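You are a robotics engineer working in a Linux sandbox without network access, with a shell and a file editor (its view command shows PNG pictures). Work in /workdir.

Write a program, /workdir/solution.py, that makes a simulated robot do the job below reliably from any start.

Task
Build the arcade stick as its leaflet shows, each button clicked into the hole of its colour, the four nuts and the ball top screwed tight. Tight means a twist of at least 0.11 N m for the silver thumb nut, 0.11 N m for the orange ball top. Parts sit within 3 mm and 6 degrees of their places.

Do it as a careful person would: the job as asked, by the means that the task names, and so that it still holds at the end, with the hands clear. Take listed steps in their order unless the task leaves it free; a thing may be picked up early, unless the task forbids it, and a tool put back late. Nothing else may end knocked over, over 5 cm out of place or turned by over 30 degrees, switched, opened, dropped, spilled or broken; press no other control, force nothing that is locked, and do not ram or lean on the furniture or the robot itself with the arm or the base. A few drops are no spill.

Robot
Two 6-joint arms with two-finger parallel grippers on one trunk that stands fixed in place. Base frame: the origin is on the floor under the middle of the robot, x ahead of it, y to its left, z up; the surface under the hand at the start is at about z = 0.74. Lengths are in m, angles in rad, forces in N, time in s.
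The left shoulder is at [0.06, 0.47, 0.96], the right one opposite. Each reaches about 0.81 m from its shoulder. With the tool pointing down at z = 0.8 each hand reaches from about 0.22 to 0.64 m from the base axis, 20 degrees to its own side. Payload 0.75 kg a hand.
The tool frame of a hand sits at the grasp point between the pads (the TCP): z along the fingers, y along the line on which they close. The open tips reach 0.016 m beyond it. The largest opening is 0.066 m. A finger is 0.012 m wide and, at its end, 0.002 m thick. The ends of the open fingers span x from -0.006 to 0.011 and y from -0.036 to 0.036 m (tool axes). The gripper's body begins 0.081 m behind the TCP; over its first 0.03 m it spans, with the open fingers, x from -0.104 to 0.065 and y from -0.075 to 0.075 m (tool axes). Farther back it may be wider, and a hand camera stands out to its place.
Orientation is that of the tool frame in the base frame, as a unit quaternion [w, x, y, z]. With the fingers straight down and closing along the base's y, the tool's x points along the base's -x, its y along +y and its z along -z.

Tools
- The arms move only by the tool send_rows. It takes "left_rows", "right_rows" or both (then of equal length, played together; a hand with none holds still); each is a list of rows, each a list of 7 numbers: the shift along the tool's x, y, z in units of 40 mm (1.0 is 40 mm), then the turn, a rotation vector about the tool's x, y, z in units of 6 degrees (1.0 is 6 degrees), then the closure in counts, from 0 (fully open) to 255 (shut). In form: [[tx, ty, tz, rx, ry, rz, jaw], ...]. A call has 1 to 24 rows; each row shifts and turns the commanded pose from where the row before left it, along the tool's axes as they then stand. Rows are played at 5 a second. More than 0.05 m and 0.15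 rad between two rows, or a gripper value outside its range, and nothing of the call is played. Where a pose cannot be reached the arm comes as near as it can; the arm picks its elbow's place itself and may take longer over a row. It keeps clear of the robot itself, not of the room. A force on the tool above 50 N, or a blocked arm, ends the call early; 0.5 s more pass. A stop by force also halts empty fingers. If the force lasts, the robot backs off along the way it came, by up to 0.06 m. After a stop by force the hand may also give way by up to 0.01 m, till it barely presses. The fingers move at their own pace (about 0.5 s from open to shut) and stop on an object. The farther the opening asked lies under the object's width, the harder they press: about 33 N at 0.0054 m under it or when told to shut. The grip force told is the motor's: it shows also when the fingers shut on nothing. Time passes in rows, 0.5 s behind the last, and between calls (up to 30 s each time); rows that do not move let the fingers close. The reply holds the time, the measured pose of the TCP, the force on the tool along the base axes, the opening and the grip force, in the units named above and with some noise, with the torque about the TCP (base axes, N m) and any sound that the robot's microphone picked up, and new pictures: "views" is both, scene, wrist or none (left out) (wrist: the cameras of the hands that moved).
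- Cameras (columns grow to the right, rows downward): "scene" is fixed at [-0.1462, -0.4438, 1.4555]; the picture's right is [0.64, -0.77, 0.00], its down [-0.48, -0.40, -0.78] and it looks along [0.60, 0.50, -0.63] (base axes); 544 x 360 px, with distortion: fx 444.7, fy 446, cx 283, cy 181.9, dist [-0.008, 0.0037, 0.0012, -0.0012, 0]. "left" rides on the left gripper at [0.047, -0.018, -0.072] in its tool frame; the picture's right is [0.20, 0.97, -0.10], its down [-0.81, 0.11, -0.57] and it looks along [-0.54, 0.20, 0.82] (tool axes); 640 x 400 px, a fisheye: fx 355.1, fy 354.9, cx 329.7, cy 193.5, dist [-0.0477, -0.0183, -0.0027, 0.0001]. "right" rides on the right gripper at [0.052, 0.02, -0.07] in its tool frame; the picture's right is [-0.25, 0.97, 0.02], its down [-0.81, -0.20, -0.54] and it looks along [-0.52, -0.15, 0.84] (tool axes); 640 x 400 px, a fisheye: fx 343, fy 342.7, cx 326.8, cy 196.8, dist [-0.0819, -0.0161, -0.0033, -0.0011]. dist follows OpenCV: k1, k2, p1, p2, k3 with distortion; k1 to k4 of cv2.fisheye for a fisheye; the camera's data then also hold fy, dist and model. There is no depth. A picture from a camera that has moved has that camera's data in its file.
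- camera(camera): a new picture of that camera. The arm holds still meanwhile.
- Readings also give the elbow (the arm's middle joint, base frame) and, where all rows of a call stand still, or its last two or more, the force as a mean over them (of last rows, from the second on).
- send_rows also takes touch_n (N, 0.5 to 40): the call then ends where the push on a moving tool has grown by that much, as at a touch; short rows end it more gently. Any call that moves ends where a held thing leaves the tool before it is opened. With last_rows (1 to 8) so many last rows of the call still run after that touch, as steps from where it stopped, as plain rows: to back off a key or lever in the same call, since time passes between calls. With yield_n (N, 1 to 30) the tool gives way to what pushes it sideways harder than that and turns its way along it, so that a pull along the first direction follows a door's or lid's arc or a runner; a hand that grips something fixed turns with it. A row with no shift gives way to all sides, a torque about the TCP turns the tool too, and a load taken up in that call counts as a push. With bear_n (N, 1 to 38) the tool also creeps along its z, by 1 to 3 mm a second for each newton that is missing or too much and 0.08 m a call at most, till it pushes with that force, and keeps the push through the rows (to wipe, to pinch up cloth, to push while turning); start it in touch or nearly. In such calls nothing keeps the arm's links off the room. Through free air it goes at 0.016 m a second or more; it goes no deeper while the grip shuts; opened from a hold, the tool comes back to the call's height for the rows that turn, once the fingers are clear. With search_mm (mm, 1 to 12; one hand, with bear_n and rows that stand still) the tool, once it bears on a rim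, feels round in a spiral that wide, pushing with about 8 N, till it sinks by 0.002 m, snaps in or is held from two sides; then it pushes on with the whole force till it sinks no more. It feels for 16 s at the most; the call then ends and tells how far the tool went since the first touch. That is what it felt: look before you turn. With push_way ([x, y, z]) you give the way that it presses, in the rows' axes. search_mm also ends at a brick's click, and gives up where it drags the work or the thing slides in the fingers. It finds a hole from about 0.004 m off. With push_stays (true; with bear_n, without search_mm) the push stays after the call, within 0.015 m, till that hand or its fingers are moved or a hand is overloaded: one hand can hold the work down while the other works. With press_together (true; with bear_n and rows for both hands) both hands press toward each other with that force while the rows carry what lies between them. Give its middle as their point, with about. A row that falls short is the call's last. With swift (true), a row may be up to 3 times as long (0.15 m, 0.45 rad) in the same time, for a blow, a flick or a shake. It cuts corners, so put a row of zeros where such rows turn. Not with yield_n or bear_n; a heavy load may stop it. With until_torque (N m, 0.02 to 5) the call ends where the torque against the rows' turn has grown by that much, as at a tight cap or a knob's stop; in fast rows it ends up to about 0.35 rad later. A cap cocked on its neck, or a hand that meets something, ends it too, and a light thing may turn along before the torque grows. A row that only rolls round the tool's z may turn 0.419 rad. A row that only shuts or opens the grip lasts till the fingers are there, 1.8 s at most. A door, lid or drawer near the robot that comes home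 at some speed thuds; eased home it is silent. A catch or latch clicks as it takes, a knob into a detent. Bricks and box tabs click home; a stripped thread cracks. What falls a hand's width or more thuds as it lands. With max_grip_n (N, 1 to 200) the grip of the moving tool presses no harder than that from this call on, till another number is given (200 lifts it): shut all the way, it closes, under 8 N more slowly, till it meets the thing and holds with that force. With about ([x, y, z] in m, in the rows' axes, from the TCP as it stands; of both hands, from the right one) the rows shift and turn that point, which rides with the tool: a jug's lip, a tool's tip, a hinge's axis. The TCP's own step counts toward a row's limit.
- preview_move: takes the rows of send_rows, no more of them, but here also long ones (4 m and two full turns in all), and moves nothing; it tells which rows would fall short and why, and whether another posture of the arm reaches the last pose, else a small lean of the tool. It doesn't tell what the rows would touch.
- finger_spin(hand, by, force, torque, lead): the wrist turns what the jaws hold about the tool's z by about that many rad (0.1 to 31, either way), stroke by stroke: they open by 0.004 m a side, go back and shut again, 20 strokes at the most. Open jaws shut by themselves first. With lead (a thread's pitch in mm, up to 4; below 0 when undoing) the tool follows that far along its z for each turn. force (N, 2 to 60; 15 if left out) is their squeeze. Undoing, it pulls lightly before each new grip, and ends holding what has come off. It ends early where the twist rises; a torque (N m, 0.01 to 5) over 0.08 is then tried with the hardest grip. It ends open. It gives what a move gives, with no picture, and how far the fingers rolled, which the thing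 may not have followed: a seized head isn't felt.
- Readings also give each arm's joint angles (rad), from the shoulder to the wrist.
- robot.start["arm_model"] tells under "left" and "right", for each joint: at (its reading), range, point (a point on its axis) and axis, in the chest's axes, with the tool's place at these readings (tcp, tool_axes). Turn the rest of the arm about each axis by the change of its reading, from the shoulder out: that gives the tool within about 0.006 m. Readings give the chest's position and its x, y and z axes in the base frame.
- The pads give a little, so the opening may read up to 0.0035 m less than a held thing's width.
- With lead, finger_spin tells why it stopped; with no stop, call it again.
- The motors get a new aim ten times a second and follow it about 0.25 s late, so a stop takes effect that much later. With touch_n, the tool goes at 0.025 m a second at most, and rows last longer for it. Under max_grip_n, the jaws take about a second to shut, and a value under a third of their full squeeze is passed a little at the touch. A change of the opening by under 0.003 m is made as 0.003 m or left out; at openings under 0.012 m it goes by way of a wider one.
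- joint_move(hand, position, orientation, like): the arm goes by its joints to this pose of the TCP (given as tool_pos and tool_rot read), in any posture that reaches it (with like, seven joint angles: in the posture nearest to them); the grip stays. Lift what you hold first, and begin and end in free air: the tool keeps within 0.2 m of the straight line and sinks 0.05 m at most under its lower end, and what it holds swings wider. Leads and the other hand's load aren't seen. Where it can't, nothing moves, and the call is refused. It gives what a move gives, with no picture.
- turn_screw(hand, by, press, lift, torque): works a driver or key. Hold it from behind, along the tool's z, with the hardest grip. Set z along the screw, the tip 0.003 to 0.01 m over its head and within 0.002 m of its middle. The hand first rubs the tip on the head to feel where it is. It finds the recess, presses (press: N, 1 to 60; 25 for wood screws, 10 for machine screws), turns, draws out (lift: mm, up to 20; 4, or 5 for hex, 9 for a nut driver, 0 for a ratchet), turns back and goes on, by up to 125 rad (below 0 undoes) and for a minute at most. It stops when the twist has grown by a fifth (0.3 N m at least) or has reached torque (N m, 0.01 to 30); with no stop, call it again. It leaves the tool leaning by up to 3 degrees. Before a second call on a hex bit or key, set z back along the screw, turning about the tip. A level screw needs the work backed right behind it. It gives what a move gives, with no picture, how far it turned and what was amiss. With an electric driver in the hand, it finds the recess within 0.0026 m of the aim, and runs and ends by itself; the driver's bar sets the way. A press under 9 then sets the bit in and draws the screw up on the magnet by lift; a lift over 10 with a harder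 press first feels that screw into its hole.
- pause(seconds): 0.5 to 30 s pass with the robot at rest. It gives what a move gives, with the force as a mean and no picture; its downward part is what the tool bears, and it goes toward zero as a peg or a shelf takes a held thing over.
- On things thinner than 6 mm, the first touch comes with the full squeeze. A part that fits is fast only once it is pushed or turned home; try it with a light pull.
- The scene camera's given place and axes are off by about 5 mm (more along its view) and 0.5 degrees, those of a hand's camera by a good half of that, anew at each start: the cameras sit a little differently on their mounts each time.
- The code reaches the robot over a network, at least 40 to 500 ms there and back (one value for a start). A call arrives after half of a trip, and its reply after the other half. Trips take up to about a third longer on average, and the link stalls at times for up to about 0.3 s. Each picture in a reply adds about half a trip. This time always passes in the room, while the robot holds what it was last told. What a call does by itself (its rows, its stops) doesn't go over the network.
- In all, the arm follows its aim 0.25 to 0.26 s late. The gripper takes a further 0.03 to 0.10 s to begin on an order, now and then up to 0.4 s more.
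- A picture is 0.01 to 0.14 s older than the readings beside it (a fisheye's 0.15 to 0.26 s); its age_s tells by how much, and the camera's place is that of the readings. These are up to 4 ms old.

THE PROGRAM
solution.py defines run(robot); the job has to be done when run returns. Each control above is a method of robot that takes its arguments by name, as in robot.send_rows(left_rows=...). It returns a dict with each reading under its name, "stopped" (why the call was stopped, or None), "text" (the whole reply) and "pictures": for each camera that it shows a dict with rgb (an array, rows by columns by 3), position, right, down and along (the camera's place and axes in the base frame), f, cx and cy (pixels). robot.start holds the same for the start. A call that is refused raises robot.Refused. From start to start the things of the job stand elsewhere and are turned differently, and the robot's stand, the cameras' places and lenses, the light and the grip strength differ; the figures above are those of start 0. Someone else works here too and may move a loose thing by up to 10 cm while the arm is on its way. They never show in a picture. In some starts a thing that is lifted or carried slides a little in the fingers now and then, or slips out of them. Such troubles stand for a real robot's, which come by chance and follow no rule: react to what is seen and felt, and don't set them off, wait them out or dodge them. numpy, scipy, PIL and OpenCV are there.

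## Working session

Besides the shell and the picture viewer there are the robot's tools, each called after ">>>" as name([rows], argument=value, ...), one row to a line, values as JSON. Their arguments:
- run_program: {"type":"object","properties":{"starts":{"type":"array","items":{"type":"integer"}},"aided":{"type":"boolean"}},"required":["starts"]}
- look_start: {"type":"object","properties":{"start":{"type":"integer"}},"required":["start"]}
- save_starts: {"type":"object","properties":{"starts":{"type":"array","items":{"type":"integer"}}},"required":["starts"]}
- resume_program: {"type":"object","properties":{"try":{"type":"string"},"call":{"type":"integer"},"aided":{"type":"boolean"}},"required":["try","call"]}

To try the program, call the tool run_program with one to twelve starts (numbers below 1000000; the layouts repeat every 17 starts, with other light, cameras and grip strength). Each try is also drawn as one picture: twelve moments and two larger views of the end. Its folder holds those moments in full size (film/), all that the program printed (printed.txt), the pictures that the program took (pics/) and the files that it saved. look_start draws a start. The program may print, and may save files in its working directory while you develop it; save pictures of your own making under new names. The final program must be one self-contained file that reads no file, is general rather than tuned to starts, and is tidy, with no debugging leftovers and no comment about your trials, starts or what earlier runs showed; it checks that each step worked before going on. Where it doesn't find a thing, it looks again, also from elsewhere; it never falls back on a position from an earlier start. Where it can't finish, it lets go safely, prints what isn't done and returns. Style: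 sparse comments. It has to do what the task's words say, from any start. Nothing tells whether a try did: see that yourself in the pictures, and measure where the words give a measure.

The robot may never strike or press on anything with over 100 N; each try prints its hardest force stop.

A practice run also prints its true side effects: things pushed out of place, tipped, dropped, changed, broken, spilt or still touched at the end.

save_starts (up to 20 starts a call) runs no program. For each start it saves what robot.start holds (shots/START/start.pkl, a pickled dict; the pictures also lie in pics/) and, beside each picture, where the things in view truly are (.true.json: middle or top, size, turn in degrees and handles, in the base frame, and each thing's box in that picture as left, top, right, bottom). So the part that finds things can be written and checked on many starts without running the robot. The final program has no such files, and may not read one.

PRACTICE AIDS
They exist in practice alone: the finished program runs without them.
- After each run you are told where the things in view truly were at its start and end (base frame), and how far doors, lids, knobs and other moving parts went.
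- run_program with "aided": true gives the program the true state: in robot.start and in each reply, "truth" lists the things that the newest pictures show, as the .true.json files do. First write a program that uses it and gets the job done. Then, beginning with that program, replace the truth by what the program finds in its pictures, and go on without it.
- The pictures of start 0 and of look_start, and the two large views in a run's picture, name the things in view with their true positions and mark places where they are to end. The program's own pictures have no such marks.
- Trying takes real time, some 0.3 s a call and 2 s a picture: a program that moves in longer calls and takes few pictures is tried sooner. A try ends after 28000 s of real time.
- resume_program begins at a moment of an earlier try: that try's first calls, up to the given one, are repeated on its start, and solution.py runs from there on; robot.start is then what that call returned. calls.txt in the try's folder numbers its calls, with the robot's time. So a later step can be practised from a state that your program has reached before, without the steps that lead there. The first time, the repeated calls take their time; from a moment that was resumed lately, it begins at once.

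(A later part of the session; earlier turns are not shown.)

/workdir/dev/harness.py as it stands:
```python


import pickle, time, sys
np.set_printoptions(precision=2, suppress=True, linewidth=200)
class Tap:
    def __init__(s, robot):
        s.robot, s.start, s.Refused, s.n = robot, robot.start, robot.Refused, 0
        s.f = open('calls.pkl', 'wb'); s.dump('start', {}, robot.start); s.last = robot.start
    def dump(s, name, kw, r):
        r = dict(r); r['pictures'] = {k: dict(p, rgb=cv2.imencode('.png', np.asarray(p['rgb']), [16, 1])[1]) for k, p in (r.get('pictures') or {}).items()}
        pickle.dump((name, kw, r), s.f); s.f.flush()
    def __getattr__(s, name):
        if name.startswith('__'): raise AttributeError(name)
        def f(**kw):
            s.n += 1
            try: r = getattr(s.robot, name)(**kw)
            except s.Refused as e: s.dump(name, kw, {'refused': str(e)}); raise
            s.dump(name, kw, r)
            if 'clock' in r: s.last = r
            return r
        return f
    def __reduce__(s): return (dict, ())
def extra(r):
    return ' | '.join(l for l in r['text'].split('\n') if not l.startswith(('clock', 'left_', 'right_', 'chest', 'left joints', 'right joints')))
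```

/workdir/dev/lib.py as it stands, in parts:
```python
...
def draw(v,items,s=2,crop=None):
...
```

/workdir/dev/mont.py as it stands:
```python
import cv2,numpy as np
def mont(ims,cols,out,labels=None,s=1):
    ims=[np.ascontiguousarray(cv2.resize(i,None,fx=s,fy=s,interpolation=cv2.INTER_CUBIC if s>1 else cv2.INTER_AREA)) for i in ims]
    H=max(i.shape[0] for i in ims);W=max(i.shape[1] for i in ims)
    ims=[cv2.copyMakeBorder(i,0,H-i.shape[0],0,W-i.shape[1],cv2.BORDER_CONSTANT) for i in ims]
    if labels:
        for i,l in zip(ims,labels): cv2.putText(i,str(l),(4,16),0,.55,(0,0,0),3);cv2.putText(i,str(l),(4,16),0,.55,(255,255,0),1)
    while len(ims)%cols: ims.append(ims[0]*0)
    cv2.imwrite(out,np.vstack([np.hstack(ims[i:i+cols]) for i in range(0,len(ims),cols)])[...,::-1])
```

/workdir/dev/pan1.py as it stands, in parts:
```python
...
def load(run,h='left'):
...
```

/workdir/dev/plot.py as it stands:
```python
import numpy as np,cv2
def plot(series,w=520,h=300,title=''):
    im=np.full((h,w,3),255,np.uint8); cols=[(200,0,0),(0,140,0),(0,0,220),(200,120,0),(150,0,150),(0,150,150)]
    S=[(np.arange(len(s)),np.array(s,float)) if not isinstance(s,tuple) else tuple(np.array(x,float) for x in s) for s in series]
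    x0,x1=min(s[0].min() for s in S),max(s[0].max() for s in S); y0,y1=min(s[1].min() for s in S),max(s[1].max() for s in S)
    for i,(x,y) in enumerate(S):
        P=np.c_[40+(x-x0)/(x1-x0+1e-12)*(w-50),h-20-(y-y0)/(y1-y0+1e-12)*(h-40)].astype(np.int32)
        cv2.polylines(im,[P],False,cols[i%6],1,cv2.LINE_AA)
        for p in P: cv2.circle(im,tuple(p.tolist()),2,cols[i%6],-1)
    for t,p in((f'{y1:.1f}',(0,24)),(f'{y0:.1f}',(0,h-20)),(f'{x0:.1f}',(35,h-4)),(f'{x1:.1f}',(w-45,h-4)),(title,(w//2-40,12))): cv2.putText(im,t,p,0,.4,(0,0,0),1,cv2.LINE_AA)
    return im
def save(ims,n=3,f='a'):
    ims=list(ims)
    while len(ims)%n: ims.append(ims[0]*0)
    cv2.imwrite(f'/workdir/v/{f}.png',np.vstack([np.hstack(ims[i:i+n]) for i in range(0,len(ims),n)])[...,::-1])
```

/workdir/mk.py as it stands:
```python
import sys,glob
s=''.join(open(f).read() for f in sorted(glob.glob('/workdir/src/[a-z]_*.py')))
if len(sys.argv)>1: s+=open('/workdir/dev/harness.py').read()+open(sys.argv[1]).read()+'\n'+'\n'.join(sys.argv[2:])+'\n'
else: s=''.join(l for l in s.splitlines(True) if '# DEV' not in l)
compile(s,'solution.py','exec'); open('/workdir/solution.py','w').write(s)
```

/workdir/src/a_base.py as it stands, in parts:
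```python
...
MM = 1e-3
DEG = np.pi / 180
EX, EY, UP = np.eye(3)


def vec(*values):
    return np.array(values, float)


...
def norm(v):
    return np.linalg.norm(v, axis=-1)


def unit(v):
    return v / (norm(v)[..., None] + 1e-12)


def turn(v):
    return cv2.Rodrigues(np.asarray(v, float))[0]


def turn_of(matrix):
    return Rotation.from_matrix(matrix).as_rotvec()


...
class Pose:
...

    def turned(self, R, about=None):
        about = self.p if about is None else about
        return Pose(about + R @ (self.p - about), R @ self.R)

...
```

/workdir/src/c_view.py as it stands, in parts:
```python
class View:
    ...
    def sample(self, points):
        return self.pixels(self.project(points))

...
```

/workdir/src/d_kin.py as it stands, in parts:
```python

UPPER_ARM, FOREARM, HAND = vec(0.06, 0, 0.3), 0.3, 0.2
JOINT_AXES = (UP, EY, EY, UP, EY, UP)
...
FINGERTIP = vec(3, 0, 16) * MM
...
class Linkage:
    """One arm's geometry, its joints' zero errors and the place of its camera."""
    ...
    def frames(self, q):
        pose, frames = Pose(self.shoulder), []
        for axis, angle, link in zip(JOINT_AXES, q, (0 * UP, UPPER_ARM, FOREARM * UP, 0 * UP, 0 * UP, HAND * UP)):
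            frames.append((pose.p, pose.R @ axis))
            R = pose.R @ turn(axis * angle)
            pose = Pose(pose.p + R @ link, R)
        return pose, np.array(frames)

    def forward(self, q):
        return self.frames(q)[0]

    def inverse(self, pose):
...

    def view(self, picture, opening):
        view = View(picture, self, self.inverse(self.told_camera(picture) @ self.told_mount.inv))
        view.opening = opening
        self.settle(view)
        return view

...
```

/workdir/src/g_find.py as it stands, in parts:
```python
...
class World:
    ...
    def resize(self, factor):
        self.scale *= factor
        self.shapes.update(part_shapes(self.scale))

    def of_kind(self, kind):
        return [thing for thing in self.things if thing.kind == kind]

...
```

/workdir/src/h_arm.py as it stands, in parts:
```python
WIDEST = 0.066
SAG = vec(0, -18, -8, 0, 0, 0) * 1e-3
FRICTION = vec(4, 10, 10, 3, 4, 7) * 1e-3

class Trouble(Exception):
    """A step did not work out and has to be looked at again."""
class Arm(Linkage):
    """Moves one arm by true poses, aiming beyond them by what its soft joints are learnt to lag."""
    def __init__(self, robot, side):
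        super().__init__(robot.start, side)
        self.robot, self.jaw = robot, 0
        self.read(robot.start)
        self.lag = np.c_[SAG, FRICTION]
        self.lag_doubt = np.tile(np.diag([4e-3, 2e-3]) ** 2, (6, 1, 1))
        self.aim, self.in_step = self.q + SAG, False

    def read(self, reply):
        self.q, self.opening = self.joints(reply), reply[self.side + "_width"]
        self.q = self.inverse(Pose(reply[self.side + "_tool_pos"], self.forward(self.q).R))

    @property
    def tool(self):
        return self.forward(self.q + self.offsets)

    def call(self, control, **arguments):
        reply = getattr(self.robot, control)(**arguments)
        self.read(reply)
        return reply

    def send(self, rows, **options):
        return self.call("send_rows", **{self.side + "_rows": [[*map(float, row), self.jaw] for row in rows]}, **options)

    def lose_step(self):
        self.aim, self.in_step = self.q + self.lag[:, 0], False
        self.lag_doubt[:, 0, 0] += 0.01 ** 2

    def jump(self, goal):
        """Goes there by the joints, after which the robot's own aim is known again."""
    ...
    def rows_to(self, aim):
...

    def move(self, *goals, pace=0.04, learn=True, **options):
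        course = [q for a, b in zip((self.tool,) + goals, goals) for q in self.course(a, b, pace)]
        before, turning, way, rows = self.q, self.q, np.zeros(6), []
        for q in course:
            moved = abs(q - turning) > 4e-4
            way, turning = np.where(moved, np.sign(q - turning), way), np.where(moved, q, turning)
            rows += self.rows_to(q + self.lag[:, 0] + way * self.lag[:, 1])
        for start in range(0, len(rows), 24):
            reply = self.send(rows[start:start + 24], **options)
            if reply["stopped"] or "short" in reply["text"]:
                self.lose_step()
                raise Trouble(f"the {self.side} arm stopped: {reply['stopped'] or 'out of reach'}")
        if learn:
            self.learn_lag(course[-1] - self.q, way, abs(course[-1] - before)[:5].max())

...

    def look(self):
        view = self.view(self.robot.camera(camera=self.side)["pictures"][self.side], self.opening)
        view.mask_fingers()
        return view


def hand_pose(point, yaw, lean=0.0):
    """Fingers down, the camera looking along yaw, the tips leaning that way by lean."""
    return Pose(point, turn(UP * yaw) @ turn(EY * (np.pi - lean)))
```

View /workdir/v/a.png

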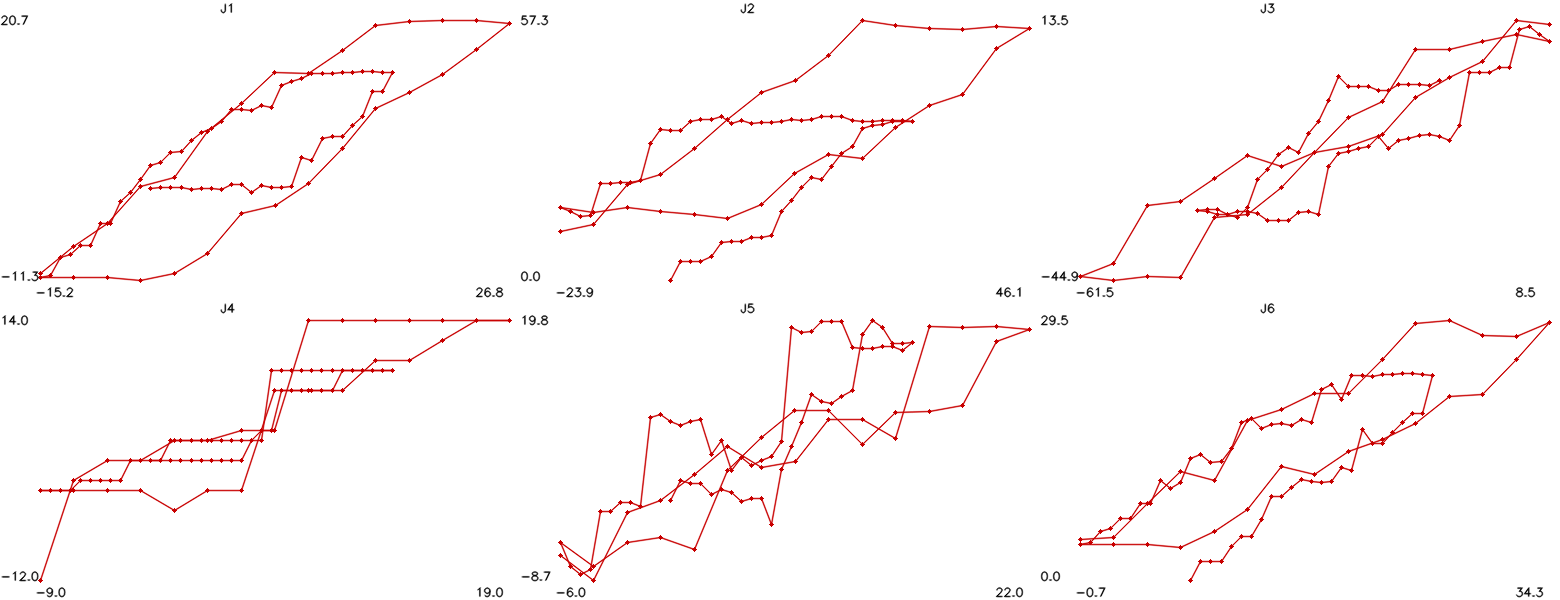

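```bash
cd /workdir/dev && cat >> lib.py <<'E'
def calls(run):
    f=open(glob.glob(f'/workdir/runs/{run}*/calls.pkl')[0],'rb'); L=[]
    while True:
        try: L.append(pickle.load(f))
        except Exception: return L
def pic(p): return dict(p,rgb=cv2.imdecode(p['rgb'],1))
E
cat > t.py <<'E'
from lib import *
from plot import *
o=pickle.load(open('../runs/011_start0/out.pkl','rb')); C=calls('011'); a=Linkage(C[0][2],'left')
def f(q):
    P=a.forward(q); P0=a.forward(o[0][1]); B=turn(UP*o[0][1][0])
    return np.r_[(P.p-P0.p)@B,turn_of(P.R@P0.R.T)@B]*1e3
A=np.array([f(x[0]) for x in o]); Q=np.array([f(x[1]) for x in o]); F=np.array([x[3] for x in o])
save([plot([A[:,j],Q[:,j]],title='rad tan z roll pitch yaw'.split()[j]) for j in range(6)]+[plot([F[:,j]]) for j in range(3)])
E
python3 t.py
```

```text
(no output)
```

View /workdir/v/a.png

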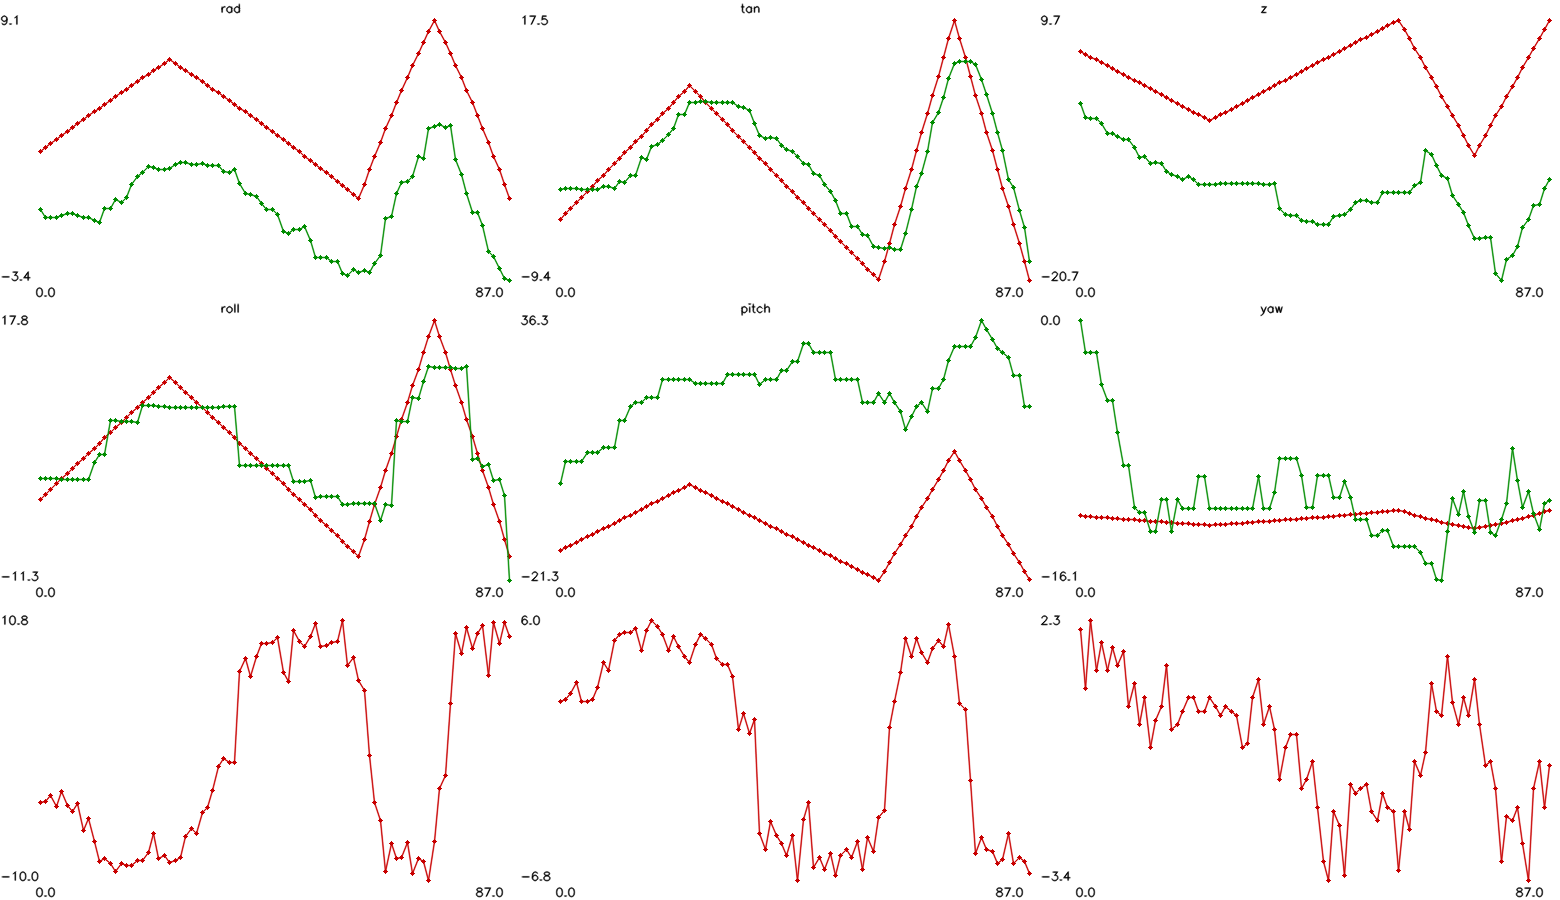

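```bash
cd /workdir/dev && cat > t.py <<'E'
from lib import *
from plot import *
run=sys.argv[1]
o=pickle.load(open(f'../runs/{run}_start0/out.pkl','rb')); C=calls(run); a=Linkage(C[0][2],'left'); C=C[-len(o):]
T=[]
for (aim,q,*_),c in zip(o,C):
    P,fr=a.frames(q); F,M=vec(*c[2]['left_force']),vec(*c[2]['left_moment'])
    T.append([(np.cross(P.p-p,F)+M)@ax for p,ax in fr])
T=np.array(T); L=np.array([x[0]-x[1]-SAG for x in o])*1e3
k=T.std(0)/L.std(0); print(k*1e3)
save([plot([L[:,j],-T[:,j]/k[j]],title=f'J{j+1}') for j in range(6)])
E
python3 t.py 011
```

```text
[ 50.9   40.75 335.51  65.16 381.27  21.98]
```

View /workdir/v/a.png

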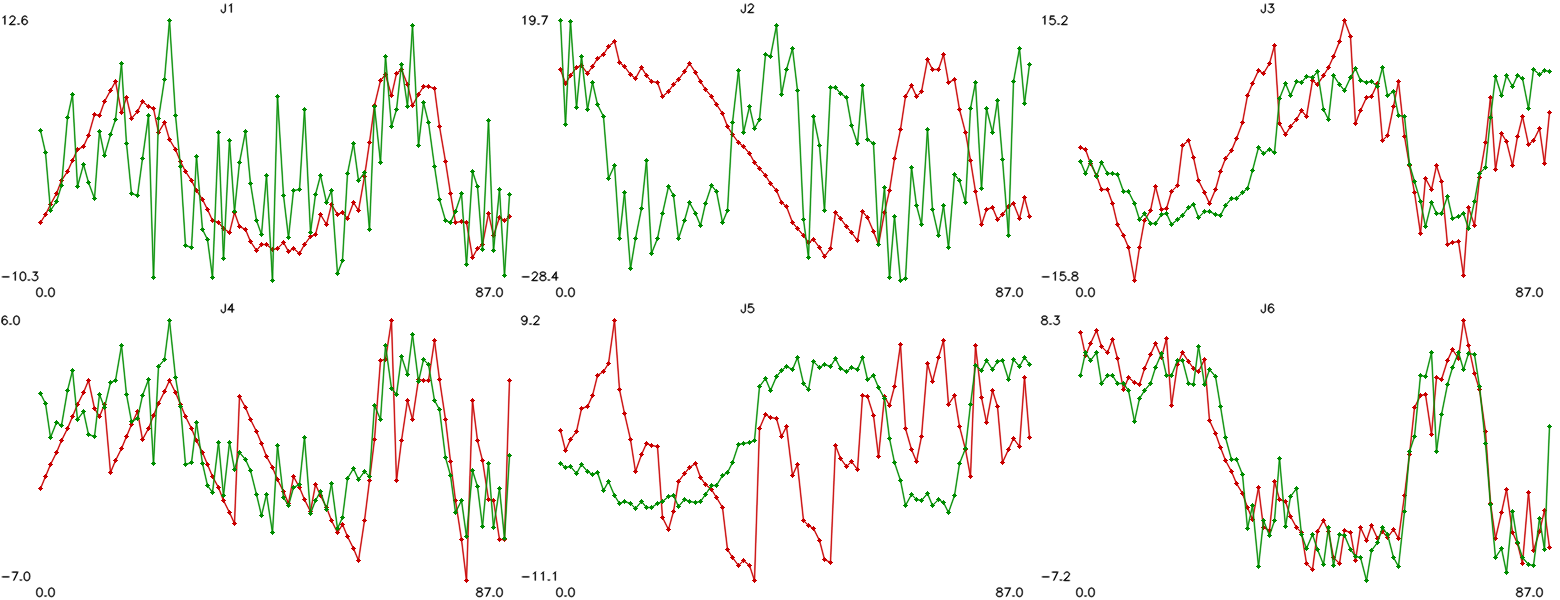

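```bash
cd /workdir && cat > dev/x2.py <<'E'
def run(robot):
    robot=Tap(robot); out=[]; rng=np.random.default_rng(1)
    a=Arm(robot,'left'); g=hand_pose(vec(.48,.18,.88),0); a.jump(g); a.move(g)
    F=vec(6,15,9,3,4,6)*1e-3
    def go(name,fn):
        E=[];L=[]
        for i in range(9):
            q=a.inverse(g+rng.normal(0,1.5,3)*MM); way=np.sign(q-a.q); rows=[]
            for d in fn(way): rows+=a.rows_to(q+SAG+d)
            a.send(rows); E.append((a.tool.p-a.forward(q).p)/MM); L.append((a.q-q)*1e3); out.append((name,way,q,a.q))
        print(name,np.mean(E,0),np.std(E,0),np.std(L,0))
    Z=vec(0,0,0,0,0,1)
    go('plain',lambda w:[w*F*.6,w*F*.8,w*F])
    go('roll',lambda w:[w*F*.6,w*F*.8+Z*.05,w*F])
    go('alt1',lambda w:[w*F*k*(-1)**i for i,k in enumerate(np.linspace(2,.6,9))]+[0*F])
    go('alt1s',lambda w:[w*F*k*(-1)**i for i,k in enumerate(np.linspace(1.6,.8,4))]+[0*F])
    go('alt2',lambda w:[w*F*k*(-1)**i for i,k in enumerate(np.linspace(1.5,.6,7)) for _ in(0,1)]+[0*F])
    go('fix',lambda w:[-F*2*vec(1,1,-1,1,1,1)]*2+[F*k*vec(1,1,-1,1,1,1) for k in(0,1)])
    pickle.dump(out,open('out.pkl','wb'))
E
python3 mk.py dev/x2.py
```

```text
(no output)
```

>>> run_program(starts=[0,103])

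```text
start 0: the program ran to its end; ended at 114 s after 56 calls; force stops 0; side effects: none; picture: runs/012_start0/film.png
truly, at the start (base frame, m): encoder board middle [0.571, -0.243, 0.762], turned 83.0 degrees; lever unit middle [0.647, -0.029, 0.789], turned -78.0 degrees; control panel middle [0.512, 0.344, 0.763], turned -5.0 degrees; shaft sleeve middle [0.394, 0.003, 0.764], turned 1.0 degrees; dust washer middle [0.368, 0.063, 0.757], turned -110.0 degrees; silver thumb nut middle [0.356, 0.27, 0.755], turned 30.0 degrees; silver thumb nut middle [0.312, -0.096, 0.755], turned -94.0 degrees; silver thumb nut middle [0.414, 0.096, 0.755], turned 57.0 degrees; silver thumb nut middle [0.396, 0.18, 0.755], turned -134.0 degrees; red arcade button middle [0.509, -0.362, 0.754], turned -25.0 degrees; red arcade button middle [0.43, -0.105, 0.762], turned -9.0 degrees; yellow arcade button middle [0.338, 0.166, 0.762], turned 128.0 degrees; yellow arcade button middle [0.41, -0.347, 0.754], turned 73.0 degrees; green arcade button middle [0.404, -0.063, 0.762], turned 76.0 degrees; green arcade button middle [0.307, -0.198, 0.762], turned -104.0 degrees; blue arcade button middle [0.45, -0.168, 0.762], turned 100.0 degrees
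truly, at the end (base frame, m): encoder board middle [0.571, -0.243, 0.762], turned 83.0 degrees; lever unit middle [0.647, -0.029, 0.789], turned -78.0 degrees; control panel middle [0.512, 0.344, 0.763], turned -5.0 degrees; shaft sleeve middle [0.394, 0.003, 0.764], turned 1.0 degrees; dust washer middle [0.368, 0.063, 0.757], turned -110.0 degrees; silver thumb nut middle [0.356, 0.27, 0.755], turned 30.0 degrees; silver thumb nut middle [0.312, -0.096, 0.755], turned -94.0 degrees; silver thumb nut middle [0.414, 0.096, 0.755], turned 57.0 degrees; silver thumb nut middle [0.396, 0.18, 0.755], turned -134.0 degrees; red arcade button middle [0.509, -0.362, 0.754], turned -25.0 degrees; red arcade button middle [0.43, -0.105, 0.762], turned -9.0 degrees; yellow arcade button middle [0.338, 0.166, 0.762], turned 128.0 degrees; yellow arcade button middle [0.41, -0.347, 0.754], turned 73.0 degrees; green arcade button middle [0.404, -0.063, 0.762], turned 76.0 degrees; green arcade button middle [0.307, -0.198, 0.762], turned -104.0 degrees; blue arcade button middle [0.45, -0.168, 0.762], turned 100.0 degrees
plain [-0.36  0.43 -1.63] [0.52 0.63 1.48] [0.84 2.51 4.29 2.06 4.56 2.84]
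roll [-0.82  1.12 -2.41] [0.65 0.58 0.44] [1.09 2.55 5.11 3.16 6.28 6.69]
alt1 [-0.56  0.94 -2.15] [0.49 0.69 1.5 ] [1.1  2.51 2.96 0.96 2.87 1.46]
alt1s [-1.16  1.29 -1.66] [0.63 0.61 1.84] [1.31 3.04 2.69 1.37 3.88 1.61]
alt2 [-1.13  1.69 -2.59] [0.76 0.88 1.06] [1.96 1.77 2.52 2.21 4.55 2.72]
fix [-1.16  1.89 -1.72] [0.69 0.64 0.56] [1.62 2.92 6.05 2.71 4.8  2.2 ]

start 103: the program ran to its end; ended at 108 s after 56 calls; force stops 0; side effects: none; picture: runs/012_start103/film.png
truly, at the start (base frame, m): encoder board middle [0.553, -0.33, 0.757], turned -103.0 degrees; lever unit middle [0.589, -0.221, 0.783], turned -108.0 degrees; control panel middle [0.574, 0.232, 0.758], turned -16.0 degrees; shaft sleeve middle [0.404, 0.216, 0.759], turned -120.0 degrees; dust washer middle [0.401, -0.008, 0.752], turned 86.0 degrees; silver thumb nut middle [0.424, -0.049, 0.75], turned -53.0 degrees; silver thumb nut middle [0.359, 0.019, 0.75], turned -129.0 degrees; silver thumb nut middle [0.526, 0.14, 0.75], turned -103.0 degrees; silver thumb nut middle [0.442, 0.053, 0.75], turned 101.0 degrees; red arcade button middle [0.322, -0.157, 0.757], turned -58.0 degrees; red arcade button middle [0.491, -0.357, 0.757], turned -33.0 degrees; yellow arcade button middle [0.416, -0.191, 0.757], turned 102.0 degrees; yellow arcade button middle [0.372, -0.315, 0.757], turned -177.0 degrees; green arcade button middle [0.439, -0.439, 0.749], turned -61.0 degrees; green arcade button middle [0.318, -0.401, 0.749], turned -21.0 degrees; blue arcade button middle [0.511, -0.21, 0.757], turned 138.0 degrees
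truly, at the end (base frame, m): encoder board middle [0.553, -0.33, 0.757], turned -103.0 degrees; lever unit middle [0.589, -0.221, 0.783], turned -108.0 degrees; control panel middle [0.574, 0.232, 0.758], turned -16.0 degrees; shaft sleeve middle [0.404, 0.216, 0.759], turned -120.0 degrees; dust washer middle [0.401, -0.008, 0.752], turned 86.0 degrees; silver thumb nut middle [0.424, -0.049, 0.75], turned -53.0 degrees; silver thumb nut middle [0.359, 0.019, 0.75], turned -129.0 degrees; silver thumb nut middle [0.526, 0.14, 0.75], turned -103.0 degrees; silver thumb nut middle [0.442, 0.053, 0.75], turned 101.0 degrees; red arcade button middle [0.322, -0.157, 0.757], turned -58.0 degrees; red arcade button middle [0.491, -0.357, 0.757], turned -33.0 degrees; yellow arcade button middle [0.416, -0.191, 0.757], turned 102.0 degrees; yellow arcade button middle [0.372, -0.315, 0.757], turned -177.0 degrees; green arcade button middle [0.439, -0.439, 0.749], turned -61.0 degrees; green arcade button middle [0.318, -0.401, 0.749], turned -21.0 degrees; blue arcade button middle [0.511, -0.21, 0.757], turned 138.0 degrees
plain [-0.74  0.4  -1.64] [0.53 0.62 1.46] [1.14 1.8  3.8  1.47 5.49 1.38]
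roll [-0.53  1.11 -2.11] [1.05 0.68 0.8 ] [1.93 2.38 2.79 1.57 4.72 5.02]
alt1 [-0.82  1.13 -1.23] [0.6  1.12 0.58] [1.47 1.15 2.54 0.94 3.05 1.69]
alt1s [-1.04  1.29 -1.76] [0.64 0.58 0.63] [0.79 2.58 3.8  1.33 4.31 1.74]
alt2 [-0.83  1.91 -2.83] [0.23 0.47 0.4 ] [1.18 1.57 1.9  1.33 1.95 1.7 ]
fix [-0.09  2.99 -3.49] [0.49 0.39 0.3 ] [1.28 2.17 3.38 1.63 2.86 2.2 ]
```

```bash
cd /workdir
python3 - <<'E'
s=open('src/h_arm.py').read()
s=s.replace('FRICTION = vec(4, 10, 10, 3, 4, 7) * 1e-3','FRICTION = vec(5.5, 13, 8, 2.5, 3, 6) * 1e-3\nSTIFFNESS = vec(43, 265, 227, 10.4, 37, 10.4)')
s=s.replace('''        self.robot, self.jaw = robot, 0
''','''        self.robot, self.jaw, self.load, self.hold = robot, WIDEST, None, None
''')
s=s.replace('np.diag([4e-3, 2e-3])','np.diag([4e-3, 1e-3])')
s=s.replace('''        return self.call("send_rows", **{self.side + "_rows": [[*map(float, row), self.jaw] for row in rows]}, **options)
''','''        closure = int(np.clip(round(255 * (1 - self.jaw / WIDEST)), 0, 255))
        return self.call("send_rows", **{self.side + "_rows": [[*map(float, row), closure] for row in rows]}, **options)
''')
a=s.index('    def move('); b=s.index('    def look(')
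s=s[:a]+'''    def give(self, q, force):
        """How far the joints yield when the fingertips push with this force."""
        tool, frames = self.frames(q + self.offsets)
        return (np.cross(tool(FINGERTIP) - frames[:, 0], force) * frames[:, 1]).sum(1) / STIFFNESS

    def move(self, *goals, pace=0.04, free=True, push=0.0):
        course = [q for a, b in zip((self.tool,) + goals, goals) for q in self.course(a, b, pace)]
        before, turning, way, aims = self.q, self.q, np.zeros(6), []
        for q in course:
            moved = abs(q - turning) > 6e-4
            way, turning = np.where(moved, np.sign(q - turning), way), np.where(moved, q, turning)
            aims.append(q + self.lag[:, 0] + way * self.lag[:, 1])
        aims.insert(-1, aims[-1] - 0.5 * way * self.lag[:, 1])
        aims += [aims[-1] + self.give(course[-1], -UP * force) for force in np.linspace(0, push, int(push / 4 + 1.9))[1:]]
        rows = [row for aim in aims for row in self.rows_to(aim)]
        for start in range(0, len(rows), 24):
            reply = self.send(rows[start:start + 24])
            if reply["stopped"] or "short" in reply["text"]:
                self.lose_step()
                raise Trouble(f"the {self.side} arm stopped: {reply['stopped'] or 'out of reach'}")
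        if free:
            self.learn_lag(course[-1] - self.q, way, abs(course[-1] - before)[:5].max())
        return reply

    def reach(self, goal, tolerance, tries=4):
        for _ in range(tries):
            if norm((self.tool(FINGERTIP) - goal(FINGERTIP)) * vec(1, 1, 0.4)) < tolerance:
                break
            self.move(goal, pace=0.02)

    def learn_lag(self, shortfall, way, travel):
        self.lag_doubt[:, 0, 0] += (8e-4 + 0.02 * min(travel, 0.3)) ** 2
        self.lag_doubt[:, 1, 1] += 1.5e-4 ** 2
        effect = np.c_[np.ones(6), way]
        spread = np.einsum("jab,jb->ja", self.lag_doubt, effect)
        gain = spread / ((spread * effect).sum(1) + (2e-3 + 0.02 * min(travel, 0.1)) ** 2)[:, None] * abs(way)[:, None]
        self.lag += gain * np.clip(shortfall, -0.03, 0.03)[:, None]
        self.lag[:, 1] = np.clip(self.lag[:, 1], 0.4 * FRICTION, 2 * FRICTION)
        self.lag_doubt -= gain[:, :, None] * spread[:, None, :]

    def grip(self, opening, **options):
        self.jaw = opening
        return self.send([np.zeros(6)], **options)

'''+s[b:]
open('src/h_arm.py','w').write(s)
s=open('src/d_kin.py').read()
s=s.replace('''    def view(self, picture''','''    def stretch(self, pose):
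        return norm(pose.p - HAND * pose.axis - self.shoulder)

    def drawn_in(self, pose):
        """The pose, shifted toward the shoulder if it is beyond the arm's length."""
        wrist = pose.p - HAND * pose.axis - self.shoulder
        return pose + -unit(wrist * FLAT) * max(norm(wrist[:2]) - np.sqrt(LONGEST ** 2 - wrist[2] ** 2), 0)

    def view(self, picture''')
s=s.replace('UPPER_ARM, FOREARM, HAND = vec(0.06, 0, 0.3), 0.3, 0.2','UPPER_ARM, FOREARM, HAND, LONGEST = vec(0.06, 0, 0.3), 0.3, 0.2, 0.598')
open('src/d_kin.py','w').write(s)
s=open('src/a_base.py').read()
s=s.replace('EX, EY, UP = np.eye(3)\n','EX, EY, UP = np.eye(3)\nFLAT = EX + EY\n')
s=s.replace('''    def turned(''','''    @property
    def tilt(self):
        return np.arccos(np.clip(self.R[2, 2], -1, 1))

    def turned(''')
open('src/a_base.py','w').write(s)
E
python3 - <<'E'
import pickle,glob
S=pickle.load(open(glob.glob('/workdir/shots/0/start.pkl')[0],'rb'))
print(S['arm_model']['left']['range'],S['arm_model']['right']['range']); print(S.keys())
E
cd dev; cat > t.py <<'E'
from lib import *
S,A,V,W=pickle.load(open('/tmp/b102.pkl','rb'))
for v in V: v.rgb=v.rgb.astype(np.float32)
ims=[]
for p in (vec(.375,.128,W.level),W.of_kind('washer')[0].pose.p,W.of_kind('board')[0].pose.p,W.of_kind('ball')[0].pose.p,W.of_kind('nut')[0].pose.p,W.of_kind('red')[0].pose.p):
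    vs=[v for v in V if v.sample(p[None,None])[1].all()]; vs.sort(key=lambda v:norm(v.pose.p-p)**2/norm((v.pose.p-p)[:2]))
    ims+=[draw(v,[],4,(p,30)) for v in vs[:2]]
from plot import save
save(ims,6)
cv2.imwrite('/workdir/v/b.png',cv2.resize(np.dstack([W.bare/(W.seen+1e-9)*255]*2+[np.where(W.seen<1,255,W.bare/(W.seen+1e-9)*255)]).transpose(1,0,2)[::-1,::-1],None,fx=2,fy=2))
E
python3 t.py
```

```text
[[-3.05433, 3.05433], [-1.81514, 1.22173], [0.0, 0.0], [0.03491, 3.10669], [-3.05433, 3.05433], [-1.8326, 2.19911], [-3.05433, 3.05433]] [[-3.05433, 3.05433], [-1.81514, 1.22173], [0.0, 0.0], [0.03491, 3.10669], [-3.05433, 3.05433], [-1.8326, 2.19911], [-3.05433, 3.05433]]
dict_keys(['stopped', 'text', 'clock', 'left_tool_pos', 'left_tool_rot', 'left_force', 'left_moment', 'left_width', 'left_finger_force', 'left_joint angles', 'left_elbow', 'right_tool_pos', 'right_tool_rot', 'right_force', 'right_moment', 'right_width', 'right_finger_force', 'right_joint angles', 'right_elbow', 'chest position', 'chest axes', 'pictures', 'arm_model'])[ WARN:0@0.396] global loadsave.cpp:1063 imwrite_ Unsupported depth image for selected encoder is fallbacked to CV_8U.
```

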